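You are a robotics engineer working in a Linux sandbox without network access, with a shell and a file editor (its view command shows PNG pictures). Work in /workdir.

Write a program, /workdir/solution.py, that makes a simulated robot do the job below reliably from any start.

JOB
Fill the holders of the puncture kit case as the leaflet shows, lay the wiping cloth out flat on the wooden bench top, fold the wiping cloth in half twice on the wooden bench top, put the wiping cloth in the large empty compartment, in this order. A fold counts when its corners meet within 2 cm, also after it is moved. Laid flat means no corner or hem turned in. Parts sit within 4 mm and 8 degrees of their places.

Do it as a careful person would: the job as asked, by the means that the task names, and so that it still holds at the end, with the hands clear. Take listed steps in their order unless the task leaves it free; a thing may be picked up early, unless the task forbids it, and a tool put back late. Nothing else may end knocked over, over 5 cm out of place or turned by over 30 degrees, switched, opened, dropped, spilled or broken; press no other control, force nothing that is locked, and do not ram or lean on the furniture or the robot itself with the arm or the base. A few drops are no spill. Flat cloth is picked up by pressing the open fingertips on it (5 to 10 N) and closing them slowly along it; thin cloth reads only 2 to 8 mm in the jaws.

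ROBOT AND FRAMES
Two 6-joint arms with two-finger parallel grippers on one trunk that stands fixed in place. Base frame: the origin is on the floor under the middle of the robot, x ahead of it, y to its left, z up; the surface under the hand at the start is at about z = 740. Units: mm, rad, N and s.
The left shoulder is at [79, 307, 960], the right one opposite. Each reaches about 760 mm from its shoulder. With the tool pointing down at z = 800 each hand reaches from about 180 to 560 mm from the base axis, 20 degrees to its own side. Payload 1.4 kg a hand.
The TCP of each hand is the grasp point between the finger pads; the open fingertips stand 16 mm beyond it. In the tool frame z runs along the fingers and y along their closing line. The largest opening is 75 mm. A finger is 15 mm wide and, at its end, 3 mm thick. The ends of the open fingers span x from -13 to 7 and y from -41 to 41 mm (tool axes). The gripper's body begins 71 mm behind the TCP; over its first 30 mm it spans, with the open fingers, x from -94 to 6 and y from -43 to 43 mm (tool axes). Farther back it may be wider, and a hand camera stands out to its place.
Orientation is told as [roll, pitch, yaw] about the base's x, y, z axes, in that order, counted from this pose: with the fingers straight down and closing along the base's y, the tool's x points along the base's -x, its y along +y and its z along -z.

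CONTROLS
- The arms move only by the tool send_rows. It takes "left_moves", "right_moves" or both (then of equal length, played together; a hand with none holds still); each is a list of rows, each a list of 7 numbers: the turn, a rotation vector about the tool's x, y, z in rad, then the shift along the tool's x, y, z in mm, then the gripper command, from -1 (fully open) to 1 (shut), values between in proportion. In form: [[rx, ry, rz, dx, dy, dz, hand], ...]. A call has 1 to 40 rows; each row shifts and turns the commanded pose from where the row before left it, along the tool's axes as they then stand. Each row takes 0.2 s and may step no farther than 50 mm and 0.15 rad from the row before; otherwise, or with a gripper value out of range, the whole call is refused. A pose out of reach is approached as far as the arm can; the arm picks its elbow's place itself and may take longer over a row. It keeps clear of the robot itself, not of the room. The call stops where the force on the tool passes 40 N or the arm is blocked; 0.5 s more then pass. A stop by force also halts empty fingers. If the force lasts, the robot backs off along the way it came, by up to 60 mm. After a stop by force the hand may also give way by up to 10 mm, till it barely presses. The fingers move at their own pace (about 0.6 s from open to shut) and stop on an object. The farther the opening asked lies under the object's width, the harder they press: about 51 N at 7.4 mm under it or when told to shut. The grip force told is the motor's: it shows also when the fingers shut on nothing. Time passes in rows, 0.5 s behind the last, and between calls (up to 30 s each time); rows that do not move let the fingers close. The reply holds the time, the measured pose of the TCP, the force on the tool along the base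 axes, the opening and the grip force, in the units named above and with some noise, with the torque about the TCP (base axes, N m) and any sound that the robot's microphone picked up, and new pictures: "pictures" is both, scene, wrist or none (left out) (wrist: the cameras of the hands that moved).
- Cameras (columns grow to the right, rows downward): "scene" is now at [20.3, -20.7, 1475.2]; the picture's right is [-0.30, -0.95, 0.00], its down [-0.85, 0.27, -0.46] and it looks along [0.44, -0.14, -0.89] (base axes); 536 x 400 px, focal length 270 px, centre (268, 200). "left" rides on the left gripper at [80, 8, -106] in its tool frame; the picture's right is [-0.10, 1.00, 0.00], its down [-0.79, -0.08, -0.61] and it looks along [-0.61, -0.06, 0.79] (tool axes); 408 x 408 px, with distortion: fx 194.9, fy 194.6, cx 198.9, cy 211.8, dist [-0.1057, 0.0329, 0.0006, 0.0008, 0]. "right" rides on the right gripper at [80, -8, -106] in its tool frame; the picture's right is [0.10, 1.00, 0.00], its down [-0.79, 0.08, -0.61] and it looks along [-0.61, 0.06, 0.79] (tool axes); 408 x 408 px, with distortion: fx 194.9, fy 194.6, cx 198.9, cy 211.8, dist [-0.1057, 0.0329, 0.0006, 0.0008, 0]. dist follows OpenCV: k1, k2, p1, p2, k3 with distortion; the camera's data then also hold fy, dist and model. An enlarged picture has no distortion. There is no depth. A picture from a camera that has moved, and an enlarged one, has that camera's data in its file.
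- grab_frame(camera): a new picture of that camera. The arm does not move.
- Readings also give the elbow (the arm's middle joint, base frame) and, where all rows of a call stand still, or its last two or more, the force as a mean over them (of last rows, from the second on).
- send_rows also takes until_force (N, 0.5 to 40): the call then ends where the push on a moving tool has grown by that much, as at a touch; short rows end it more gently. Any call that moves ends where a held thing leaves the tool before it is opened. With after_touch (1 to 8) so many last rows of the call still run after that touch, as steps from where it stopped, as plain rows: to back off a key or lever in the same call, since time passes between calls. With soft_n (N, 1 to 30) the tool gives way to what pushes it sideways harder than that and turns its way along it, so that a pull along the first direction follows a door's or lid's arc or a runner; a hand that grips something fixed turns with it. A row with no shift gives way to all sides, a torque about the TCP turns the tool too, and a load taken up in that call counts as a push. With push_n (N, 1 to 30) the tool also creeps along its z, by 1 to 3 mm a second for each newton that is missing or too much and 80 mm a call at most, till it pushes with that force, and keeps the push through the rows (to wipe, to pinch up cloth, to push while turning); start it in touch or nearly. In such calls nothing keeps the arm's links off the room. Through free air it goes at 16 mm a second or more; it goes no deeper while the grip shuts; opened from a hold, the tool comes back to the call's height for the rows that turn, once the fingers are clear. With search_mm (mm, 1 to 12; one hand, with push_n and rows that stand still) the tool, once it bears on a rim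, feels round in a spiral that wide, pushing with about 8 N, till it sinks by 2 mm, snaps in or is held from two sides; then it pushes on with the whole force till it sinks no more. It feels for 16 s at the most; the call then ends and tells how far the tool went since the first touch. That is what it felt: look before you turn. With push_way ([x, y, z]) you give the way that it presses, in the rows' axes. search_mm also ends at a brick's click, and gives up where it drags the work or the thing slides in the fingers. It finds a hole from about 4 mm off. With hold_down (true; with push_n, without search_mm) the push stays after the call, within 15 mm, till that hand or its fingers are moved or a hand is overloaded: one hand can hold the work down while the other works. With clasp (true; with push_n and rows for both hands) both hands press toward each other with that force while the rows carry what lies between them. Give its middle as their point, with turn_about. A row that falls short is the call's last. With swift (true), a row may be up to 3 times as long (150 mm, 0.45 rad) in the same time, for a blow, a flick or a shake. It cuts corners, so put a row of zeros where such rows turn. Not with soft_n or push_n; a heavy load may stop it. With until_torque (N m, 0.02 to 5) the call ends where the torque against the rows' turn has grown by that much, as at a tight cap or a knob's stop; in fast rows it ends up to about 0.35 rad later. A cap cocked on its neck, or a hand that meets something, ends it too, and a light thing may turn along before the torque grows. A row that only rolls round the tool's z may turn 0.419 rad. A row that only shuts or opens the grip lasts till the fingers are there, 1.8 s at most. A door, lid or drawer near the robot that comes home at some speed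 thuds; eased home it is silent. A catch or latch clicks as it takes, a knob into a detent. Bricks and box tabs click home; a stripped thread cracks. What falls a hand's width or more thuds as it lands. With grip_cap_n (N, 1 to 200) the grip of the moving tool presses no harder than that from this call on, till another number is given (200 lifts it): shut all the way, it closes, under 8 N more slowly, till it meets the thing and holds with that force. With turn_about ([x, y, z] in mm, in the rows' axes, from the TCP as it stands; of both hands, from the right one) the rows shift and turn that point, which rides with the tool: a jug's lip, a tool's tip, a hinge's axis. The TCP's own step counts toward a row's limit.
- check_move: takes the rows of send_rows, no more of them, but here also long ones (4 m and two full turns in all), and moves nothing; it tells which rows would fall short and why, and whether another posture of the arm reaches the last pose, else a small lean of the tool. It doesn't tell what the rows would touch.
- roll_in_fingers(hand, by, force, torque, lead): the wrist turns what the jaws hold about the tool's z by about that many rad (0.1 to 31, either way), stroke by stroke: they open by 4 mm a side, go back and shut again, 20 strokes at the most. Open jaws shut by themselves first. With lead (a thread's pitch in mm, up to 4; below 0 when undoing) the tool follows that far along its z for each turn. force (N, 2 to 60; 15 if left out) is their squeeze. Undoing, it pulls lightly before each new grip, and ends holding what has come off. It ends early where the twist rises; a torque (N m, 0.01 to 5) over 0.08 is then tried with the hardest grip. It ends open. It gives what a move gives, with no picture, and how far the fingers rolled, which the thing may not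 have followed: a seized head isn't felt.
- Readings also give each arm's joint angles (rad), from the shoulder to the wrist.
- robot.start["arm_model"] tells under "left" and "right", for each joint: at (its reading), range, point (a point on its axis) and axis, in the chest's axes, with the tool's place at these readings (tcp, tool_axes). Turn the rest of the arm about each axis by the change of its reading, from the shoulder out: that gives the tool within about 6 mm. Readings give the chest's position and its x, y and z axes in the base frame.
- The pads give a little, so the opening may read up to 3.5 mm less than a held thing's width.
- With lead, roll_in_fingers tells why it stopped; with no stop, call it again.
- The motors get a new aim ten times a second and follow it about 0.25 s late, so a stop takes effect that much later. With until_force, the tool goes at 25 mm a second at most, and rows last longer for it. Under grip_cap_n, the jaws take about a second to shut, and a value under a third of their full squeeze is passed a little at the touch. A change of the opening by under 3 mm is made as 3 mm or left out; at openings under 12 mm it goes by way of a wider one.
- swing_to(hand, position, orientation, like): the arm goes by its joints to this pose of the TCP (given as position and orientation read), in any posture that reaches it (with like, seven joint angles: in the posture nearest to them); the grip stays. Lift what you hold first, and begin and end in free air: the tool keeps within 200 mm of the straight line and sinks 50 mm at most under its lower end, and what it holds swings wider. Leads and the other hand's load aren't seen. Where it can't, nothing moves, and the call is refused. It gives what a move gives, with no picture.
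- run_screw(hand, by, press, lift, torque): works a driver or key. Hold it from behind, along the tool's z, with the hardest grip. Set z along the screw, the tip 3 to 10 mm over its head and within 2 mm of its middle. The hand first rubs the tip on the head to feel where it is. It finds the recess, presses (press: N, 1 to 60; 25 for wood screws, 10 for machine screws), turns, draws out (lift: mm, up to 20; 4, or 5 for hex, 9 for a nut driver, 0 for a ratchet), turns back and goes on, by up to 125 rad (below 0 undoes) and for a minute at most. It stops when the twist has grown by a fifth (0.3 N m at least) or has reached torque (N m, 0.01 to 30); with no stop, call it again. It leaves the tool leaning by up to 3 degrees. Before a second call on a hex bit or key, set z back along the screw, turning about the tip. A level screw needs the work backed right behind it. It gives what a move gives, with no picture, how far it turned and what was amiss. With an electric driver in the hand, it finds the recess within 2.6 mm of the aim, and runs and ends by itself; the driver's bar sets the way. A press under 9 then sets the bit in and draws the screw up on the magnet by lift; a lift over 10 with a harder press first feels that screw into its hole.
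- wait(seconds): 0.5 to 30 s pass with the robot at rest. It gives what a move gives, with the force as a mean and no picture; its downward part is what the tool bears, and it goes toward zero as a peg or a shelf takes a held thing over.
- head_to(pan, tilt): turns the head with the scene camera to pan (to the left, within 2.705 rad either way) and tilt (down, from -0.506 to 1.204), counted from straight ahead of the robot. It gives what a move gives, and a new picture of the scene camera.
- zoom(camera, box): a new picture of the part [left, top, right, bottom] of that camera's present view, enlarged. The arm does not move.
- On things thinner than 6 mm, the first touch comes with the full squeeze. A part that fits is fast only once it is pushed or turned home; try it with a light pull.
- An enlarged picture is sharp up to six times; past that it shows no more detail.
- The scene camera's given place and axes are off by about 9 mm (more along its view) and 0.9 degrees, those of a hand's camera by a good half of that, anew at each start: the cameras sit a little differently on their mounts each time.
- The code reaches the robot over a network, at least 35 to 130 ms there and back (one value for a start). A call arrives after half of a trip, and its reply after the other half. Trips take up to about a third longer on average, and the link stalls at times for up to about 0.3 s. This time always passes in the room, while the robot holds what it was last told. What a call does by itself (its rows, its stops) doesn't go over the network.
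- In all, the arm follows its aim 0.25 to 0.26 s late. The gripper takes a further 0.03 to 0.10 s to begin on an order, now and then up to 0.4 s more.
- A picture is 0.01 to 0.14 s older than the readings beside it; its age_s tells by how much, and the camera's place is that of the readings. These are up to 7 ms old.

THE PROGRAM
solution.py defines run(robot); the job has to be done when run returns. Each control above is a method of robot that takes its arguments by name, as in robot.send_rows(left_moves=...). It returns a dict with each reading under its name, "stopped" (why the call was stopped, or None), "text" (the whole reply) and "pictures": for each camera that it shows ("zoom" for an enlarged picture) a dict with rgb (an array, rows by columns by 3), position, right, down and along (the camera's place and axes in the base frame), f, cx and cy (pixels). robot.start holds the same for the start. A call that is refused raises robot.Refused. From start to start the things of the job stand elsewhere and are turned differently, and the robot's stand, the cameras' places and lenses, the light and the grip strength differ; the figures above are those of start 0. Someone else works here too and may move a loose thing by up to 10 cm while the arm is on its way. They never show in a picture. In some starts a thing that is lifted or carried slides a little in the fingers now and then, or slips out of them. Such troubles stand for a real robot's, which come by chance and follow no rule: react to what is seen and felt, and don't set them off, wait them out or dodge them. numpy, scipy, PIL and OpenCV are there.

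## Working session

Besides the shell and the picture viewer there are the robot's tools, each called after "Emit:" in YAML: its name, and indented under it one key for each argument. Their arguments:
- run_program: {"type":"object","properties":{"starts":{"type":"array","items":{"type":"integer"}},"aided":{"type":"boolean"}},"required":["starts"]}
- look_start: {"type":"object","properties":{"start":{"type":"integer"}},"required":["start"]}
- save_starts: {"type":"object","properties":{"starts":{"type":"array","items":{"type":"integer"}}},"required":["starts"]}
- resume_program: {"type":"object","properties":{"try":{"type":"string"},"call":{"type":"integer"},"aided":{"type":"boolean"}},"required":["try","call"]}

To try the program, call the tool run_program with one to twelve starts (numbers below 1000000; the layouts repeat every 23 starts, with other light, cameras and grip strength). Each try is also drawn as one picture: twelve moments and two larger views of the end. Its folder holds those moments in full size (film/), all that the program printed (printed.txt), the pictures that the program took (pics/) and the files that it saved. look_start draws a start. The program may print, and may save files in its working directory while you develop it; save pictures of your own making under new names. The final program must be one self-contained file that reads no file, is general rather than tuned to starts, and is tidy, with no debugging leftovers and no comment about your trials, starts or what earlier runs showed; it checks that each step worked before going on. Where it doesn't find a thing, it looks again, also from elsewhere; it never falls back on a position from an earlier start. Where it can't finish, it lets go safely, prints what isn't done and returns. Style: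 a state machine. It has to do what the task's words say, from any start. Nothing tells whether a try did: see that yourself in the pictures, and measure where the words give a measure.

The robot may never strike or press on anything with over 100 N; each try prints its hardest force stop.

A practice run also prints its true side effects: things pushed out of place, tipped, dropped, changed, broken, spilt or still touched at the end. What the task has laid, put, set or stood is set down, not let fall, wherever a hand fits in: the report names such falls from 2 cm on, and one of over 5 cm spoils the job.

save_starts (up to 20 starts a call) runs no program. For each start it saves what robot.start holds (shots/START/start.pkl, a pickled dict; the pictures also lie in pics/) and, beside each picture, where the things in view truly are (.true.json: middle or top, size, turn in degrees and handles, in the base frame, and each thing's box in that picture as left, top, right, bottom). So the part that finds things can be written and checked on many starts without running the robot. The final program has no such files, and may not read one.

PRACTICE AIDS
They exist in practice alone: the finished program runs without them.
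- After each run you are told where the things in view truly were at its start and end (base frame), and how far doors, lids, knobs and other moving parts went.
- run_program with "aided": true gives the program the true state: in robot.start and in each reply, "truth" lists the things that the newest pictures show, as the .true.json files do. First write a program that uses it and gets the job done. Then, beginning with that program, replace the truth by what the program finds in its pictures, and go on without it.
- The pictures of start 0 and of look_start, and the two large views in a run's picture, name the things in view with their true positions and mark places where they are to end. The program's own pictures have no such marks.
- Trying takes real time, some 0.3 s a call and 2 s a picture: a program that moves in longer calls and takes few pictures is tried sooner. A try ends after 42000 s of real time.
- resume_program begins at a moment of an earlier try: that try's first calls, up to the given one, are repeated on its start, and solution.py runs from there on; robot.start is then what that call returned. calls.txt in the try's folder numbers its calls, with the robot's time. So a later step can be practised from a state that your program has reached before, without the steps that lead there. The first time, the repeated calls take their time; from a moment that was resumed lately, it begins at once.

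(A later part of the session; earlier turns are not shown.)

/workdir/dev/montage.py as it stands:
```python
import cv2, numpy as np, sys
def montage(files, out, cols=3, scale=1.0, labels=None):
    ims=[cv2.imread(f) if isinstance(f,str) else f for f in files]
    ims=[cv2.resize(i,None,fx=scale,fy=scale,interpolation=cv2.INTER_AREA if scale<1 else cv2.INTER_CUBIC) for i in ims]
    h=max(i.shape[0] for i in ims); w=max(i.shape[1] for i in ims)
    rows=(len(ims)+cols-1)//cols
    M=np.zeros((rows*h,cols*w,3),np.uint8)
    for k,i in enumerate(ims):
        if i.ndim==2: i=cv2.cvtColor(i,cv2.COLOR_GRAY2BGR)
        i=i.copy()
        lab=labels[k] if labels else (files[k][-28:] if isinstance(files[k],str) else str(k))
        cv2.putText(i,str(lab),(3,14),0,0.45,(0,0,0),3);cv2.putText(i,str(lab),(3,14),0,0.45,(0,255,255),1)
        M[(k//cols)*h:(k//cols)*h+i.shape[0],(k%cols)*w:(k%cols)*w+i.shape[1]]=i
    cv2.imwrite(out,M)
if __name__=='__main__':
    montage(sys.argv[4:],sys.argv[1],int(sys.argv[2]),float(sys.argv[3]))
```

```bash
cd /workdir && cat > dev/base0.py <<'E'
import json, pickle, time
import cv2
import numpy as np
from scipy.spatial.transform import Rotation
np.set_printoptions(precision=3,suppress=True,linewidth=170)
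DOWN=np.diag([-1.,1.,-1.])
def rot(v): return Rotation.from_rotvec(np.asarray(v,float)).as_matrix()
def rotvec(R): return Rotation.from_matrix(R).as_rotvec()
def rz(a): return rot([0,0,a])
def ry(a): return rot([0,a,0])
def rx(a): return rot([a,0,0])
def pose(R,p):
    T=np.eye(4);T[:3,:3]=R;T[:3,3]=p;return T
BASE={'left':np.array([60.,300.,960.]),'right':np.array([60.,-300.,960.])}
LIM=np.array([[-2.5,2.5],[-1.536,2.059],[0.24,3.054],[-1.536,1.536],[-1.536,1.536],[-2.059,2.059]])
def ik(h,T):
    R=T[:3,:3];W=T[:3,3]-166.3*R[:,2]-44*R[:,0]-BASE[h]
    az=np.arctan2(W[1],W[0]);Q=rz(-az)@R
    yw=np.arcsin(np.clip(Q[1,2],-1,1));pit=np.arctan2(-Q[2,2],Q[0,2])
    r=np.hypot(W[0],W[1])-74*np.cos(pit)-20;z=W[2]+74*np.sin(pit)
    d=np.hypot(r,z);L1,L2=264,252.24
    if d>L1+L2: return None
    e=np.arccos((d*d-L1*L1-L2*L2)/(2*L1*L2))
    q2=np.arctan2(r,z)-np.arctan2(L2*np.sin(e),L1+L2*np.cos(e));q4=e+0.2402
    q5=pit-q2-q4+np.pi/2
    S=(ry(pit)@rz(yw)).T@Q
    return np.array([az,q2,q4,q5,yw,np.arctan2(S[2,1],S[1,1])])
def margin(h,T):
    q=ik(h,T)
    if q is None: return -1
    return min((q-LIM[:,0]).min(),(LIM[:,1]-q).min())
def tool(p,yaw=0,tilt=0):
    return pose(rz(yaw)@ry(-tilt)@DOWN,p)
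def read_pose(r,h):
    return pose(Rotation.from_euler('xyz',r[h+'_orientation']).as_matrix()@DOWN,r[h+'_position'])
def project(p,P):
    d=np.asarray(P,float)-p['position'];z=d@p['along']
    return np.stack([p['cx']+p['f']*(d@p['right'])/z,p['cy']+p['f']*(d@p['down'])/z],-1)
def rows_between(A,B,g,step=25,turn=0.1,n=None):
    v=rotvec(A[:3,:3].T@B[:3,:3]);d=B[:3,3]-A[:3,3]
    n=n or max(1,int(np.ceil(max(np.linalg.norm(v)/turn,np.linalg.norm(d)/step))))
    return [[*(v/n),*((A[:3,:3]@rot(v*i/n)).T@d/n),g] for i in range(n)]
class Bot:
    def __init__(s,robot):
        s.robot=robot;s.r=robot.start;s.grip={h:(-1 if s.r[h+'_grip_width']>60 else 1) for h in BASE};s.scene=s.r.get('pictures',{}).get('scene');s.truth=s.r.get('truth');s.t0=time.time()
    def take(s,r):
        if 'left_position' in r: s.r=r
        if r.get('truth'): s.truth=r['truth']
        if 'scene' in r.get('pictures',{}): s.scene=r['pictures']['scene']
        return r
    def at(s,h): return read_pose(s.r,h)
    def thing(s,n): return [t for t in s.truth if t['name']==n]
    def send(s,h,rows,**k):
        rows=[[float(x) for x in r] for r in rows]
        for i in range(0,len(rows),40):
            r=s.take(s.robot.send_rows(**{h+'_moves':rows[i:i+40]},**k))
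            if r['stopped']: print('STOP',r['stopped']);break
        return r
    def move(s,h,T,g=None,step=25,turn=0.1,hold=0,**k):
        if g is not None: s.grip[h]=g
        Ts=T if isinstance(T,list) else [T]
        rows=[];A=s.at(h)
        for B in Ts: rows+=rows_between(A,B,s.grip[h],step,turn);A=B
        r=s.send(h,rows+[[0]*6+[s.grip[h]]]*hold,**k)
        s.show(h,A);return r
    def show(s,h,T=None):
        A=s.at(h)
        print('%.1f/%.0f'%(s.r['clock'],time.time()-s.t0),h,A[:3,3].round(1),'err',None if T is None else ((A-T)[:3,3].round(1),np.degrees(rotvec(A[:3,:3]@T[:3,:3].T)).round(1)),'F',s.r[h+'_wrist_force'],'w',s.r[h+'_grip_width'],s.r[h+'_grip_force'])
    def zoom_at(s,P,half):
        p=s.scene;c=project(p,P);w=half*p['f']/((np.array(P)-p['position'])@p['along'])
        box=[max(0,c[0]-w),max(0,c[1]-w),min(536,c[0]+w),min(400,c[1]+w)]
        return s.take(s.robot.zoom(camera='scene',box=[int(b) for b in box]))['pictures']['zoom']
PARK={'left':tool([300,330,1130],0.1,0.6),'right':tool([300,-330,1130],-0.1,0.6)}
E
cat > dev/t.py <<'E'
exec(open('dev/base0.py').read())
for s in (0,1):
  d=pickle.load(open(f'shots/{s}/start.pkl','rb'))
  for h in BASE: print(ik(h,read_pose(d,h)),d[h+'_joint angles'])
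for h in BASE: print(ik(h,PARK[h]))
for z in (756,800,850,950,1050,1150,1250):
  for t in (0,15,30,45,60,90):
    ok=[r for r in range(100,800,5) if margin('left',tool([60+r,300,z],0,np.radians(t)))>0.02 and ik('left',tool([60+r,300,z],0,np.radians(t)))[2]>0.55]
    print(z,t,(ok[0],ok[-1]) if ok else None,end=' | ')
  print()
E
python3 dev/t.py
cat dev/base0.py > solution.py; cat >> solution.py <<'E'
def run(robot):
    b=Bot(robot)
    for h in BASE: b.move(h,PARK[h],step=40)
    cl=b.thing('wiping cloth')[0];ca=b.thing('puncture kit case')[0];bo=b.thing('puncture parts board')[0]
    b.take(robot.head_to(pan=0.1,tilt=0.95))
    out={}
    out['scene']=b.scene
    out['cloth']=b.zoom_at(cl['centre'],140)
    out['case']=b.zoom_at(ca['centre'],200)
    out['board']=b.zoom_at(np.array(bo['centre'])+[20,0,0],190)
    out['leaf']=b.zoom_at([850,bo['centre'][1]-280,900],220)
    out['truth']=robot.start['truth']
    print(time.time()-b.t0)
    pickle.dump(out,open('survey.pkl','wb'))
E
```

```text
[0.336 0.108 1.796 1.235 0.017 0.334] [-0.337, 0.106, 0.0, 1.798, 1.234, 1.588, -0.333]
[ 0.175  0.102  1.551  1.482 -0.003  0.177] [0.176, 0.103, 0.0, 1.552, 1.482, 1.574, 0.178]
[-0.33   0.306  1.544  1.29   0.005 -0.33 ] [0.33, 0.304, 0.0, 1.546, 1.288, 1.576, 0.33]
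[0.487 0.186 1.619 1.359 0.004 0.487] [0.489, 0.185, 0.0, 1.618, 1.358, 1.567, 0.487]
[ 0.132 -0.328  1.535  1.335 -0.018  0.026]
[-0.132 -0.328  1.535  1.335  0.018 -0.026]
756 0 (100, 480) | 756 15 (125, 545) | 756 30 (190, 610) | 756 45 (250, 665) | 756 60 (325, 710) | 756 90 (585, 740) | 
800 0 (100, 475) | 800 15 (100, 540) | 800 30 (160, 605) | 800 45 (240, 665) | 800 60 (300, 715) | 800 90 (570, 755) | 
850 0 (100, 465) | 850 15 (100, 530) | 850 30 (100, 595) | 850 45 (140, 660) | 850 60 (285, 710) | 850 90 (535, 765) | 
950 0 (100, 410) | 950 15 (100, 490) | 950 30 (100, 560) | 950 45 (100, 630) | 950 60 (160, 690) | 950 90 (345, 765) | 
1050 0 None | 1050 15 (130, 405) | 1050 30 (100, 495) | 1050 45 (100, 575) | 1050 60 (125, 650) | 1050 90 (220, 750) | 
1150 0 None | 1150 15 None | 1150 30 (230, 355) | 1150 45 (115, 485) | 1150 60 (125, 575) | 1150 90 (170, 710) | 
1250 0 None | 1250 15 None | 1250 30 None | 1250 45 None | 1250 60 (135, 445) | 1250 90 (170, 645) | 
<string>:23: RuntimeWarning: invalid value encountered in arccos
```

Emit:
run_program:
  starts: [0,1,2,3,4,5,6,7,8,9,10,11]
  aided: true

```text
start 0: the program crashed; ended at 4 s after 2 calls; force stops 0; side effects: none; picture: runs/005_start0/film.png
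truly, at the start (base frame, mm): puncture kit case middle [422.0, -237.0, 751.0], turned -80.0 degrees; tyre lever middle [430.0, 115.0, 754.0], turned -154.0 degrees; tyre lever middle [375.0, 1.0, 755.0], turned -99.0 degrees; gas cartridge middle [381.0, 44.0, 760.0], turned -99.0 degrees; gas cartridge middle [368.0, -45.0, 760.0], turned -99.0 degrees; patch tin middle [240.0, -18.0, 760.0], turned -99.0 degrees; spoke key middle [251.0, 51.0, 757.0], turned -99.0 degrees; glue bottle middle [305.0, 110.0, 775.0], turned -87.0 degrees; wiping cloth middle [620.0, 58.0, 755.0], its own corners [[685.0, 81.0, 741.0], [686.0, 8.0, 741.0], [523.0, 1.0, 743.0], [595.0, 186.0, 741.0]], 31% lying open; large empty compartment top [516.0, -221.0, 744.0], turned -80.0 degrees; torch middle [439.0, 594.0, 970.0], turned 1.0 degrees; puncture parts board middle [319.0, 31.0, 746.0], turned -99.0 degrees
truly, at the end (base frame, mm): puncture kit case middle [422.0, -237.0, 751.0], turned -80.0 degrees; tyre lever middle [430.0, 115.0, 754.0], turned -154.0 degrees; tyre lever middle [375.0, 1.0, 755.0], turned -99.0 degrees; gas cartridge middle [381.0, 44.0, 760.0], turned -99.0 degrees; gas cartridge middle [368.0, -45.0, 760.0], turned -99.0 degrees; patch tin middle [240.0, -18.0, 760.0], turned -99.0 degrees; spoke key middle [251.0, 51.0, 757.0], turned -99.0 degrees; glue bottle middle [305.0, 110.0, 775.0], turned -87.0 degrees; wiping cloth middle [620.0, 58.0, 755.0], its own corners [[685.0, 81.0, 741.0], [686.0, 8.0, 741.0], [523.0, 1.0, 743.0], [595.0, 186.0, 741.0]], 31% lying open; wooden bench top top [590.0, -400.0, 740.0], turned -90.0 degrees; large empty compartment top [516.0, -221.0, 744.0], turned -80.0 degrees; torch middle [439.0, 594.0, 970.0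], turned 1.0 degrees
2.1/1 left [ 300.   332.5 1128.8] err (array([ 0. ,  2.5, -1.2]), array([-0.1,  0.3, -0.1])) F [-1.2, 0.1, -3.7] w 74.9 0.0
4.1/3 right [ 299.1 -328.6 1129.2] err (array([-0.9,  1.4, -0.8]), array([-0.2,  0.6, -0.2])) F [0.8, 0.7, -1.2] w 74.9 0.0
Traceback (most recent call last):
  File "solution.py", line 77, in run
    cl=b.thing('wiping cloth')[0];ca=b.thing('puncture kit case')[0];bo=b.thing('puncture parts board')[0]
                                                                        ~~~~~~~~~~~~~~~~~~~~~~~~~~~~~~~^^^
IndexError: list index out of range

start 1: the program ran to its end; ended at 5 s after 7 calls; force stops 0; side effects: none; picture: runs/005_start1/film.png
truly, at the start (base frame, mm): puncture kit case middle [389.0, -122.0, 751.0], turned 118.0 degrees; tyre lever middle [337.0, 268.0, 755.0], turned -74.0 degrees; tyre lever middle [330.0, 153.0, 755.0], turned -90.0 degrees; gas cartridge middle [330.0, 197.0, 760.0], turned -90.0 degrees; gas cartridge middle [330.0, 107.0, 760.0], turned -90.0 degrees; patch tin middle [200.0, 114.0, 760.0], turned -90.0 degrees; spoke key middle [200.0, 184.0, 757.0], turned -90.0 degrees; glue bottle middle [225.0, 242.0, 775.0], turned -52.0 degrees; wiping cloth middle [610.0, 237.0, 761.0], its own corners [[646.0, 266.0, 741.0], [678.0, 196.0, 741.0], [530.0, 184.0, 741.0], [574.0, 355.0, 741.0]], 32% lying open; wooden bench top top [540.0, -250.0, 740.0], turned -90.0 degrees; large empty compartment top [304.0, -167.0, 744.0], turned 118.0 degrees; puncture parts board middle [270.0, 175.0, 746.0], turned -90.0 degrees
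truly, at the end (base frame, mm): puncture kit case middle [389.0, -122.0, 751.0], turned 118.0 degrees; tyre lever middle [337.0, 268.0, 755.0], turned -74.0 degrees; tyre lever middle [330.0, 153.0, 755.0], turned -90.0 degrees; gas cartridge middle [330.0, 197.0, 760.0], turned -90.0 degrees; gas cartridge middle [330.0, 107.0, 760.0], turned -90.0 degrees; patch tin middle [200.0, 114.0, 760.0], turned -90.0 degrees; spoke key middle [200.0, 184.0, 757.0], turned -90.0 degrees; glue bottle middle [225.0, 242.0, 775.0], turned -52.0 degrees; wiping cloth middle [610.0, 237.0, 761.0], its own corners [[646.0, 266.0, 741.0], [678.0, 196.0, 741.0], [530.0, 184.0, 741.0], [574.0, 355.0, 741.0]], 32% lying open; wooden bench top top [540.0, -250.0, 740.0], turned -90.0 degrees; large empty compartment top [304.0, -167.0, 744.0], turned 118.0 degrees; puncture parts board middle [270.0, 175.0, 746.0], turned -90.0 degrees
1.9/1 left [ 300.7  329.8 1127.6] err (array([ 0.7, -0.2, -2.4]), array([0.2, 0.3, 0.1])) F [1.6, 0.3, 1.5] w 75.0 0.2
3.9/3 right [ 300.  -328.9 1130.5] err (array([0. , 1.1, 0.5]), array([-0.1,  0.4, -0.4])) F [-0.7, 0.5, -1.2] w 75.0 0.0
5.210679292678833

start 2: the program ran to its end; ended at 6 s after 7 calls; force stops 0; side effects: none; picture: runs/005_start2/film.png
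truly, at the start (base frame, mm): puncture kit case middle [339.0, -52.0, 751.0], turned -91.0 degrees; tyre lever middle [395.0, 105.0, 755.0], turned -90.0 degrees; tyre lever middle [330.0, 153.0, 755.0], turned -90.0 degrees; gas cartridge middle [330.0, 197.0, 760.0], turned -90.0 degrees; gas cartridge middle [284.0, 100.0, 760.0], turned -61.0 degrees; patch tin middle [349.0, 258.0, 760.0], turned -45.0 degrees; spoke key middle [248.0, 238.0, 757.0], turned 10.0 degrees; glue bottle middle [182.0, 129.0, 775.0], turned -170.0 degrees; wiping cloth middle [555.0, 296.0, 757.0], its own corners [[578.0, 324.0, 744.0], [626.0, 273.0, 741.0], [494.0, 244.0, 741.0], [462.0, 387.0, 739.0]], 27% lying open; wooden bench top top [540.0, -250.0, 740.0], turned -90.0 degrees; large empty compartment top [435.0, -54.0, 744.0], turned -91.0 degrees; puncture parts board middle [270.0, 175.0, 746.0], turned -90.0 degrees
truly, at the end (base frame, mm): puncture kit case middle [339.0, -52.0, 751.0], turned -91.0 degrees; tyre lever middle [395.0, 105.0, 755.0], turned -90.0 degrees; tyre lever middle [330.0, 153.0, 755.0], turned -90.0 degrees; gas cartridge middle [330.0, 197.0, 760.0], turned -90.0 degrees; gas cartridge middle [284.0, 100.0, 760.0], turned -61.0 degrees; patch tin middle [349.0, 258.0, 760.0], turned -45.0 degrees; spoke key middle [248.0, 238.0, 757.0], turned 10.0 degrees; glue bottle middle [182.0, 129.0, 775.0], turned -170.0 degrees; wiping cloth middle [555.0, 296.0, 757.0], its own corners [[578.0, 324.0, 744.0], [626.0, 273.0, 741.0], [494.0, 244.0, 741.0], [462.0, 387.0, 739.0]], 27% lying open; wooden bench top top [540.0, -250.0, 740.0], turned -90.0 degrees; large empty compartment top [435.0, -54.0, 744.0], turned -91.0 degrees; puncture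 parts board middle [270.0, 175.0, 746.0], turned -90.0 degrees
2.0/1 left [ 301.1  329.7 1129. ] err (array([ 1.1, -0.3, -1. ]), array([ 0.4,  0.2, -0.1])) F [-0.9, -0.9, -2.5] w 75.0 0.0
4.0/3 right [ 301.1 -330.7 1128.7] err (array([ 1.1, -0.7, -1.3]), array([-0.3,  0.3,  0.1])) F [-0.6, 1.8, -2.8] w 75.0 0.0
5.174251079559326

start 3: the program ran to its end; ended at 6 s after 7 calls; force stops 0; side effects: none; picture: runs/005_start3/film.png
truly, at the start (base frame, mm): puncture kit case middle [405.0, 43.0, 751.0], turned -99.0 degrees; tyre lever middle [410.0, 389.0, 755.0], turned -95.0 degrees; tyre lever middle [403.0, 299.0, 755.0], turned -95.0 degrees; gas cartridge middle [254.0, 332.0, 760.0], turned -10.0 degrees; gas cartridge middle [399.0, 253.0, 760.0], turned -95.0 degrees; patch tin middle [306.0, 260.0, 760.0], turned -108.0 degrees; spoke key middle [314.0, 348.0, 757.0], turned -84.0 degrees; glue bottle middle [325.0, 407.0, 775.0], turned 8.0 degrees; wiping cloth middle [566.0, 362.0, 757.0], its own corners [[594.0, 386.0, 741.0], [639.0, 339.0, 741.0], [472.0, 297.0, 741.0], [508.0, 484.0, 741.0]], 31% lying open; wooden bench top top [590.0, -100.0, 740.0], turned -90.0 degrees; large empty compartment top [500.0, 28.0, 744.0], turned -99.0 degrees; puncture parts board middle [345.0, 326.0, 746.0], turned -95.0 degrees
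truly, at the end (base frame, mm): puncture kit case middle [405.0, 43.0, 751.0], turned -99.0 degrees; tyre lever middle [410.0, 389.0, 755.0], turned -95.0 degrees; tyre lever middle [403.0, 299.0, 755.0], turned -95.0 degrees; gas cartridge middle [254.0, 332.0, 760.0], turned -10.0 degrees; gas cartridge middle [399.0, 253.0, 760.0], turned -95.0 degrees; patch tin middle [306.0, 260.0, 760.0], turned -108.0 degrees; spoke key middle [314.0, 348.0, 757.0], turned -84.0 degrees; glue bottle middle [325.0, 407.0, 775.0], turned 8.0 degrees; wiping cloth middle [566.0, 362.0, 757.0], its own corners [[594.0, 386.0, 741.0], [639.0, 339.0, 741.0], [472.0, 297.0, 741.0], [508.0, 484.0, 741.0]], 31% lying open; wooden bench top top [590.0, -100.0, 740.0], turned -90.0 degrees; large empty compartment top [500.0, 28.0, 744.0], turned -99.0 degrees; puncture parts board middle [345.0, 326.0, 746.0], turned -95.0 degrees
2.0/1 left [ 299.8  331.1 1130.6] err (array([-0.2,  1.1,  0.6]), array([0.1, 0.2, 0.1])) F [-2.3, -1.4, -3.5] w 74.9 0.1
4.3/3 right [ 301.  -330.7 1127.7] err (array([ 1. , -0.7, -2.3]), array([-0.2,  0.4, -0.5])) F [1.3, 0.8, 1.9] w 74.9 0.0
6.183581113815308

start 4: the program ran to its end; ended at 6 s after 7 calls; force stops 0; side effects: none; picture: runs/005_start4/film.png
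truly, at the start (base frame, mm): puncture kit case middle [402.0, 99.0, 751.0], turned -89.0 degrees; tyre lever middle [377.0, 389.0, 755.0], turned -91.0 degrees; tyre lever middle [375.0, 299.0, 755.0], turned -91.0 degrees; gas cartridge middle [295.0, 396.0, 760.0], turned 173.0 degrees; gas cartridge middle [374.0, 252.0, 760.0], turned -91.0 degrees; patch tin middle [244.0, 263.0, 760.0], turned -91.0 degrees; spoke key middle [245.0, 333.0, 757.0], turned -91.0 degrees; glue bottle middle [247.0, 392.0, 775.0], turned -91.0 degrees; wiping cloth middle [573.0, 433.0, 753.0], its own corners [[617.0, 457.0, 744.0], [635.0, 392.0, 741.0], [452.0, 383.0, 741.0], [500.0, 545.0, 722.0]], 32% lying open; wooden bench top top [590.0, -100.0, 740.0], turned -90.0 degrees; large empty compartment top [498.0, 101.0, 744.0], turned -89.0 degrees; puncture parts board middle [315.0, 322.0, 746.0], turned -91.0 degrees
truly, at the end (base frame, mm): puncture kit case middle [402.0, 99.0, 751.0], turned -89.0 degrees; tyre lever middle [377.0, 389.0, 755.0], turned -91.0 degrees; tyre lever middle [375.0, 299.0, 755.0], turned -91.0 degrees; gas cartridge middle [295.0, 396.0, 760.0], turned 173.0 degrees; gas cartridge middle [374.0, 252.0, 760.0], turned -91.0 degrees; patch tin middle [244.0, 263.0, 760.0], turned -91.0 degrees; spoke key middle [245.0, 333.0, 757.0], turned -91.0 degrees; glue bottle middle [247.0, 392.0, 775.0], turned -91.0 degrees; wiping cloth middle [573.0, 433.0, 753.0], its own corners [[617.0, 457.0, 744.0], [635.0, 392.0, 741.0], [452.0, 383.0, 741.0], [500.0, 545.0, 722.0]], 32% lying open; wooden bench top top [590.0, -100.0, 740.0], turned -90.0 degrees; large empty compartment top [498.0, 101.0, 744.0], turned -89.0 degrees; puncture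 parts board middle [315.0, 322.0, 746.0], turned -91.0 degrees
2.0/1 left [ 299.2  329.3 1127.9] err (array([-0.8, -0.7, -2.1]), array([-0. ,  0.5,  0.3])) F [-0.5, -0.7, -1.0] w 75.1 0.1
4.6/3 right [ 301.2 -329.1 1129.3] err (array([ 1.2,  0.9, -0.7]), array([-0.1,  0.3,  0.2])) F [1.7, 2.3, 2.1] w 75.1 0.1
5.496145486831665

start 5: the program ran to its end; ended at 6 s after 7 calls; force stops 0; side effects: none; picture: runs/005_start5/film.png
truly, at the start (base frame, mm): puncture kit case middle [438.0, -147.0, 751.0], turned -87.0 degrees; tyre lever middle [327.0, 201.0, 755.0], turned -78.0 degrees; tyre lever middle [369.0, 103.0, 755.0], turned -94.0 degrees; gas cartridge middle [371.0, 147.0, 760.0], turned -94.0 degrees; gas cartridge middle [366.0, 57.0, 760.0], turned -94.0 degrees; patch tin middle [254.0, 51.0, 760.0], turned -81.0 degrees; spoke key middle [264.0, 117.0, 757.0], turned 52.0 degrees; glue bottle middle [227.0, 219.0, 775.0], turned 13.0 degrees; wiping cloth middle [609.0, 244.0, 756.0], its own corners [[634.0, 284.0, 741.0], [673.0, 223.0, 741.0], [537.0, 170.0, 741.0], [514.0, 338.0, 734.0]], 28% lying open; wooden bench top top [590.0, -300.0, 740.0], turned -90.0 degrees; large empty compartment top [533.0, -142.0, 744.0], turned -87.0 degrees; puncture parts board middle [310.0, 129.0, 746.0], turned -94.0 degrees
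truly, at the end (base frame, mm): puncture kit case middle [438.0, -147.0, 751.0], turned -87.0 degrees; tyre lever middle [327.0, 201.0, 755.0], turned -78.0 degrees; tyre lever middle [369.0, 103.0, 755.0], turned -94.0 degrees; gas cartridge middle [371.0, 147.0, 760.0], turned -94.0 degrees; gas cartridge middle [366.0, 57.0, 760.0], turned -94.0 degrees; patch tin middle [254.0, 51.0, 760.0], turned -81.0 degrees; spoke key middle [264.0, 117.0, 757.0], turned 52.0 degrees; glue bottle middle [227.0, 219.0, 775.0], turned 13.0 degrees; wiping cloth middle [609.0, 244.0, 756.0], its own corners [[634.0, 284.0, 741.0], [673.0, 223.0, 741.0], [537.0, 170.0, 741.0], [514.0, 338.0, 734.0]], 28% lying open; wooden bench top top [590.0, -300.0, 740.0], turned -90.0 degrees; large empty compartment top [533.0, -142.0, 744.0], turned -87.0 degrees; torch middle [439.0, 694.0, 970.0], turned 1.0 degrees; puncture parts board middle [310.0, 129.0, 746.0], turned -94.0 degrees
2.2/2 left [ 298.5  330.  1127.9] err (array([-1.5,  0. , -2.1]), array([0.2, 0.3, 0.3])) F [-0.5, -0.8, -1.6] w 75.0 0.0
4.1/3 right [ 302.6 -330.1 1128.6] err (array([ 2.6, -0.1, -1.4]), array([-0.1,  0.4, -0. ])) F [-1.2, 2.6, -3.5] w 75.0 0.0
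5.071996688842773

start 6: the program crashed; ended at 4 s after 2 calls; force stops 0; side effects: none; picture: runs/005_start6/film.png
truly, at the start (base frame, mm): puncture kit case middle [453.0, -196.0, 751.0], turned -105.0 degrees; tyre lever middle [475.0, 170.0, 754.0], turned -110.0 degrees; tyre lever middle [439.0, 48.0, 755.0], turned -89.0 degrees; gas cartridge middle [438.0, 92.0, 760.0], turned -89.0 degrees; gas cartridge middle [484.0, -6.0, 760.0], turned -105.0 degrees; patch tin middle [310.0, 6.0, 760.0], turned -89.0 degrees; spoke key middle [308.0, 76.0, 757.0], turned -89.0 degrees; glue bottle middle [342.0, 152.0, 775.0], turned -35.0 degrees; wiping cloth middle [689.0, 132.0, 756.0], its own corners [[745.0, 161.0, 741.0], [758.0, 89.0, 741.0], [627.0, 53.0, 743.0], [675.0, 258.0, 741.0]], 32% lying open; large empty compartment top [546.0, -220.0, 744.0], turned -105.0 degrees; torch middle [489.0, 644.0, 970.0], turned 1.0 degrees; puncture parts board middle [378.0, 69.0, 746.0], turned -89.0 degrees
truly, at the end (base frame, mm): puncture kit case middle [453.0, -196.0, 751.0], turned -105.0 degrees; tyre lever middle [475.0, 170.0, 754.0], turned -110.0 degrees; tyre lever middle [439.0, 48.0, 755.0], turned -89.0 degrees; gas cartridge middle [438.0, 92.0, 760.0], turned -89.0 degrees; gas cartridge middle [484.0, -6.0, 760.0], turned -105.0 degrees; patch tin middle [310.0, 6.0, 760.0], turned -89.0 degrees; spoke key middle [308.0, 76.0, 757.0], turned -89.0 degrees; glue bottle middle [342.0, 152.0, 775.0], turned -35.0 degrees; wiping cloth middle [689.0, 132.0, 756.0], its own corners [[745.0, 161.0, 741.0], [758.0, 89.0, 741.0], [627.0, 53.0, 743.0], [675.0, 258.0, 741.0]], 32% lying open; wooden bench top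 top [640.0, -350.0, 740.0], turned -90.0 degrees; large empty compartment top [546.0, -220.0, 744.0], turned -105.0 degrees; torch middle [489.0, 644.0, 970.0], turned 1.0 degrees
2.0/1 left [ 299.1  329.8 1127.7] err (array([-0.9, -0.2, -2.3]), array([-0. ,  0.5,  0.2])) F [1.1, 2.9, 1.1] w 75.0 0.0
4.0/3 right [ 301.1 -329.  1128.1] err (array([ 1.1,  1. , -1.9]), array([-0.2,  0.2, -0.3])) F [1.5, 1.0, 0.6] w 75.0 0.0
Traceback (most recent call last):
  File "solution.py", line 77, in run
    cl=b.thing('wiping cloth')[0];ca=b.thing('puncture kit case')[0];bo=b.thing('puncture parts board')[0]
                                                                        ~~~~~~~~~~~~~~~~~~~~~~~~~~~~~~~^^^
IndexError: list index out of range

start 7: the program ran to its end; ended at 6 s after 7 calls; force stops 0; side effects: none; picture: runs/005_start7/film.png
truly, at the start (base frame, mm): puncture kit case middle [450.0, -86.0, 751.0], turned -94.0 degrees; tyre lever middle [369.0, 239.0, 755.0], turned -90.0 degrees; tyre lever middle [370.0, 149.0, 755.0], turned -90.0 degrees; gas cartridge middle [370.0, 193.0, 760.0], turned -90.0 degrees; gas cartridge middle [370.0, 103.0, 760.0], turned -90.0 degrees; patch tin middle [240.0, 110.0, 760.0], turned -90.0 degrees; spoke key middle [240.0, 180.0, 757.0], turned -90.0 degrees; glue bottle middle [265.0, 233.0, 775.0], turned 167.0 degrees; wiping cloth middle [622.0, 235.0, 752.0], its own corners [[654.0, 244.0, 743.0], [671.0, 186.0, 741.0], [503.0, 199.0, 743.0], [598.0, 364.0, 742.0]], 33% lying open; wooden bench top top [590.0, -250.0, 740.0], turned -90.0 degrees; large empty compartment top [546.0, -92.0, 744.0], turned -94.0 degrees; puncture parts board middle [310.0, 171.0, 746.0], turned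 -90.0 degrees
truly, at the end (base frame, mm): puncture kit case middle [450.0, -86.0, 751.0], turned -94.0 degrees; tyre lever middle [369.0, 239.0, 755.0], turned -90.0 degrees; tyre lever middle [370.0, 149.0, 755.0], turned -90.0 degrees; gas cartridge middle [370.0, 193.0, 760.0], turned -90.0 degrees; gas cartridge middle [370.0, 103.0, 760.0], turned -90.0 degrees; patch tin middle [240.0, 110.0, 760.0], turned -90.0 degrees; spoke key middle [240.0, 180.0, 757.0], turned -90.0 degrees; glue bottle middle [265.0, 233.0, 775.0], turned 167.0 degrees; wiping cloth middle [622.0, 235.0, 752.0], its own corners [[654.0, 244.0, 743.0], [671.0, 186.0, 741.0], [503.0, 199.0, 743.0], [598.0, 364.0, 742.0]], 33% lying open; wooden bench top top [590.0, -250.0, 740.0], turned -90.0 degrees; large empty compartment top [546.0, -92.0, 744.0], turned -94.0 degrees; puncture parts board middle [310.0, 171.0, 746.0], turned -90.0 degrees
2.0/1 left [ 299.1  326.6 1128.2] err (array([-0.9, -3.4, -1.8]), array([0.3, 0.3, 0.5])) F [2.0, -0.7, 2.9] w 75.0 0.0
4.2/3 right [ 300.9 -329.6 1126.3] err (array([ 0.9,  0.4, -3.7]), array([-0.2,  0.6, -0.2])) F [0.5, 1.4, -1.3] w 75.0 0.2
5.5502238273620605

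start 8: the program ran to its end; ended at 6 s after 7 calls; force stops 0; side effects: none; picture: runs/005_start8/film.png
truly, at the start (base frame, mm): puncture kit case middle [418.0, -48.0, 751.0], turned -79.0 degrees; tyre lever middle [362.0, 328.0, 752.0], turned 75.0 degrees; tyre lever middle [356.0, 201.0, 755.0], turned -89.0 degrees; gas cartridge middle [355.0, 245.0, 760.0], turned -89.0 degrees; gas cartridge middle [357.0, 155.0, 760.0], turned -89.0 degrees; patch tin middle [227.0, 160.0, 760.0], turned -89.0 degrees; spoke key middle [253.0, 217.0, 757.0], turned 157.0 degrees; glue bottle middle [225.0, 289.0, 775.0], turned -89.0 degrees; wiping cloth middle [631.0, 326.0, 756.0], its own corners [[668.0, 349.0, 741.0], [681.0, 277.0, 741.0], [528.0, 265.0, 742.0], [602.0, 439.0, 705.0]], 33% lying open; wooden bench top top [590.0, -200.0, 740.0], turned -90.0 degrees; large empty compartment top [512.0, -29.0, 744.0], turned -79.0 degrees; puncture parts board middle [296.0, 222.0, 746.0], turned -89.0 degrees
truly, at the end (base frame, mm): puncture kit case middle [418.0, -48.0, 751.0], turned -79.0 degrees; tyre lever middle [362.0, 328.0, 752.0], turned 75.0 degrees; tyre lever middle [356.0, 201.0, 755.0], turned -89.0 degrees; gas cartridge middle [355.0, 245.0, 760.0], turned -89.0 degrees; gas cartridge middle [357.0, 155.0, 760.0], turned -89.0 degrees; patch tin middle [227.0, 160.0, 760.0], turned -89.0 degrees; spoke key middle [253.0, 217.0, 757.0], turned 157.0 degrees; glue bottle middle [225.0, 289.0, 775.0], turned -89.0 degrees; wiping cloth middle [631.0, 326.0, 756.0], its own corners [[668.0, 349.0, 741.0], [681.0, 277.0, 741.0], [528.0, 265.0, 742.0], [602.0, 439.0, 705.0]], 33% lying open; wooden bench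 top top [590.0, -200.0, 740.0], turned -90.0 degrees; large empty compartment top [512.0, -29.0, 744.0], turned -79.0 degrees; puncture parts board middle [296.0, 222.0, 746.0], turned -89.0 degrees
2.0/1 left [ 300.3  332.5 1128.5] err (array([ 0.3,  2.5, -1.5]), array([-0.1,  0.3,  0.3])) F [-1.3, -1.5, -3.2] w 74.9 0.0
4.2/3 right [ 301.6 -330.9 1129.1] err (array([ 1.6, -0.9, -0.9]), array([-0.1,  0. , -0.2])) F [0.8, 0.1, -2.3] w 74.9 0.0
4.9244935512542725

start 9: the program crashed; ended at 4 s after 2 calls; force stops 0; side effects: none; picture: runs/005_start9/film.png
truly, at the start (base frame, mm): puncture kit case middle [404.0, -262.0, 751.0], turned -75.0 degrees; tyre lever middle [338.0, 110.0, 755.0], turned -113.0 degrees; tyre lever middle [380.0, 3.0, 755.0], turned -90.0 degrees; gas cartridge middle [520.0, 53.0, 751.0], turned -37.0 degrees; gas cartridge middle [355.0, -43.0, 760.0], turned 90.0 degrees; patch tin middle [266.0, -28.0, 760.0], turned -91.0 degrees; spoke key middle [451.0, -41.0, 755.0], turned -16.0 degrees; glue bottle middle [238.0, 167.0, 753.0], turned 0.0 degrees; wiping cloth middle [643.0, 116.0, 757.0], its own corners [[665.0, 154.0, 741.0], [726.0, 106.0, 741.0], [583.0, 24.0, 742.0], [556.0, 221.0, 741.0]], 31% lying open; wooden bench top top [590.0, -400.0, 740.0], turned -90.0 degrees; large empty compartment top [497.0, -237.0, 744.0], turned -75.0 degrees; puncture parts board middle [320.0, 25.0, 746.0], turned -90.0 degrees
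truly, at the end (base frame, mm): puncture kit case middle [404.0, -262.0, 751.0], turned -75.0 degrees; tyre lever middle [338.0, 110.0, 755.0], turned -113.0 degrees; tyre lever middle [380.0, 3.0, 755.0], turned -90.0 degrees; gas cartridge middle [520.0, 53.0, 751.0], turned -37.0 degrees; gas cartridge middle [355.0, -43.0, 760.0], turned 90.0 degrees; patch tin middle [266.0, -28.0, 760.0], turned -91.0 degrees; spoke key middle [451.0, -41.0, 755.0], turned -16.0 degrees; glue bottle middle [238.0, 167.0, 753.0], turned 0.0 degrees; wiping cloth middle [643.0, 116.0, 757.0], its own corners [[665.0, 154.0, 741.0], [726.0, 106.0, 741.0], [583.0, 24.0, 742.0], [556.0, 221.0, 741.0]], 31% lying open; wooden bench top top [590.0, -400.0, 740.0], turned -90.0 degrees; large empty compartment top [497.0, -237.0, 744.0], turned -75.0 degrees
2.4/2 left [ 300.1  330.4 1127.4] err (array([ 0.1,  0.4, -2.6]), array([0.3, 0.5, 0.3])) F [-1.3, -1.4, -2.6] w 75.1 0.2
4.3/3 right [ 301.1 -330.6 1129.2] err (array([ 1.1, -0.6, -0.8]), array([-0.2,  0.3, -0.2])) F [0.6, 0.5, -1.9] w 75.1 0.1
Traceback (most recent call last):
  File "solution.py", line 77, in run
    cl=b.thing('wiping cloth')[0];ca=b.thing('puncture kit case')[0];bo=b.thing('puncture parts board')[0]
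                                                                        ~~~~~~~~~~~~~~~~~~~~~~~~~~~~~~~^^^
IndexError: list index out of range

start 10: the program crashed; ended at 4 s after 2 calls; force stops 0; side effects: none; picture: runs/005_start10/film.png
truly, at the start (base frame, mm): puncture kit case middle [348.0, -202.0, 751.0], turned 79.0 degrees; tyre lever middle [309.0, 177.0, 754.0], turned -63.0 degrees; tyre lever middle [321.0, 52.0, 755.0], turned -96.0 degrees; gas cartridge middle [326.0, 95.0, 760.0], turned -96.0 degrees; gas cartridge middle [316.0, 6.0, 760.0], turned -96.0 degrees; patch tin middle [188.0, 27.0, 760.0], turned -96.0 degrees; spoke key middle [212.0, 110.0, 757.0], turned 169.0 degrees; glue bottle middle [182.0, 177.0, 775.0], turned 125.0 degrees; wiping cloth middle [583.0, 184.0, 760.0], its own corners [[623.0, 199.0, 741.0], [648.0, 104.0, 741.0], [474.0, 149.0, 743.0], [558.0, 297.0, 716.0]], 27% lying open; wooden bench top top [540.0, -350.0, 740.0], turned -90.0 degrees; large empty compartment top [254.0, -184.0, 744.0], turned 79.0 degrees; puncture parts board middle [264.0, 80.0, 746.0], turned -96.0 degrees
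truly, at the end (base frame, mm): puncture kit case middle [348.0, -202.0, 751.0], turned 79.0 degrees; tyre lever middle [309.0, 177.0, 754.0], turned -63.0 degrees; tyre lever middle [321.0, 52.0, 755.0], turned -96.0 degrees; gas cartridge middle [326.0, 95.0, 760.0], turned -96.0 degrees; gas cartridge middle [316.0, 6.0, 760.0], turned -96.0 degrees; patch tin middle [188.0, 27.0, 760.0], turned -96.0 degrees; spoke key middle [212.0, 110.0, 757.0], turned 169.0 degrees; glue bottle middle [182.0, 177.0, 775.0], turned 125.0 degrees; wiping cloth middle [583.0, 184.0, 760.0], its own corners [[623.0, 199.0, 741.0], [648.0, 104.0, 741.0], [474.0, 149.0, 743.0], [558.0, 297.0, 716.0]], 27% lying open; wooden bench top top [540.0, -350.0, 740.0], turned -90.0 degrees; large empty compartment top [254.0, -184.0, 744.0], turned 79.0 degrees
2.2/1 left [ 299.   328.2 1129.4] err (array([-1. , -1.8, -0.6]), array([-0.2,  0.4,  0.3])) F [-1.2, -0.4, -3.4] w 75.0 0.0
4.1/3 right [ 300.6 -328.4 1127.4] err (array([ 0.6,  1.6, -2.6]), array([-0.1,  0.5, -0.2])) F [-0.1, 1.0, -2.0] w 75.0 0.1
Traceback (most recent call last):
  File "solution.py", line 77, in run
    cl=b.thing('wiping cloth')[0];ca=b.thing('puncture kit case')[0];bo=b.thing('puncture parts board')[0]
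                                                                        ~~~~~~~~~~~~~~~~~~~~~~~~~~~~~~~^^^
IndexError: list index out of range

start 11: the program ran to its end; ended at 6 s after 7 calls; force stops 0; side effects: none; picture: runs/005_start11/film.png
truly, at the start (base frame, mm): puncture kit case middle [453.0, -28.0, 751.0], turned -99.0 degrees; tyre lever middle [367.0, 325.0, 754.0], turned -34.0 degrees; tyre lever middle [385.0, 202.0, 755.0], turned -93.0 degrees; gas cartridge middle [387.0, 245.0, 760.0], turned -93.0 degrees; gas cartridge middle [383.0, 155.0, 760.0], turned -93.0 degrees; patch tin middle [268.0, 177.0, 760.0], turned 42.0 degrees; spoke key middle [289.0, 240.0, 757.0], turned 93.0 degrees; glue bottle middle [291.0, 293.0, 775.0], turned -9.0 degrees; wiping cloth middle [601.0, 311.0, 757.0], its own corners [[632.0, 347.0, 745.0], [666.0, 295.0, 741.0], [518.0, 282.0, 741.0], [532.0, 416.0, 741.0]], 28% lying open; wooden bench top top [590.0, -200.0, 740.0], turned -90.0 degrees; large empty compartment top [547.0, -44.0, 744.0], turned -99.0 degrees; puncture parts board middle [326.0, 226.0, 746.0], turned -93.0 degrees
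truly, at the end (base frame, mm): puncture kit case middle [453.0, -28.0, 751.0], turned -99.0 degrees; tyre lever middle [367.0, 325.0, 754.0], turned -34.0 degrees; tyre lever middle [385.0, 202.0, 755.0], turned -93.0 degrees; gas cartridge middle [387.0, 245.0, 760.0], turned -93.0 degrees; gas cartridge middle [383.0, 155.0, 760.0], turned -93.0 degrees; patch tin middle [268.0, 177.0, 760.0], turned 42.0 degrees; spoke key middle [289.0, 240.0, 757.0], turned 93.0 degrees; glue bottle middle [291.0, 293.0, 775.0], turned -9.0 degrees; wiping cloth middle [601.0, 311.0, 757.0], its own corners [[632.0, 347.0, 745.0], [666.0, 295.0, 741.0], [518.0, 282.0, 741.0], [532.0, 416.0, 741.0]], 28% lying open; wooden bench top top [590.0, -200.0, 740.0], turned -90.0 degrees; large empty compartment top [547.0, -44.0, 744.0], turned -99.0 degrees; puncture parts board middle [326.0, 226.0, 746.0], turned -93.0 degrees
2.0/1 left [ 301.7  330.5 1126.8] err (array([ 1.7,  0.5, -3.2]), array([-0.1, -0.1,  0.5])) F [1.0, -0.8, -1.1] w 75.0 0.1
4.1/3 right [ 299.3 -329.6 1127.4] err (array([-0.7,  0.4, -2.6]), array([-0.2,  0.7, -0. ])) F [-1.2, 1.5, -3.2] w 75.0 0.1
5.2441020011901855
```

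```bash
cd /workdir; ls runs runs/*_start3
```

```text
runs:
002_start1
004_start0
005_start0
005_start1
005_start10
005_start11
005_start2
005_start3
005_start4
005_start5
005_start6
005_start7
005_start8
005_start9

runs/005_start3:
calls.txt
film
film.png
pics
printed.txt
solution.py
survey.pkl
```

```bash
cd /workdir && cat > dev/t.py <<'E'
import pickle,glob,sys,cv2
sys.path.insert(0,'dev')
from montage import montage
fs=sorted(glob.glob('runs/005_*/survey.pkl'))
D=[pickle.load(open(f,'rb')) for f in fs]
L=[f.split('/')[1] for f in fs]
montage([d['cloth']['rgb'][:,68:468,::-1] for d in D]+[d['board']['rgb'][:,68:468,::-1] for d in D],'tmp/m1.png',4,1,L+L)
montage([d['leaf']['rgb'][:,68:468,::-1] for d in D]+[d['case']['rgb'][:,68:468,::-1] for d in D],'tmp/m2.png',4,1,L+L)
E
python3 dev/t.py
```

```text
(no output)
```

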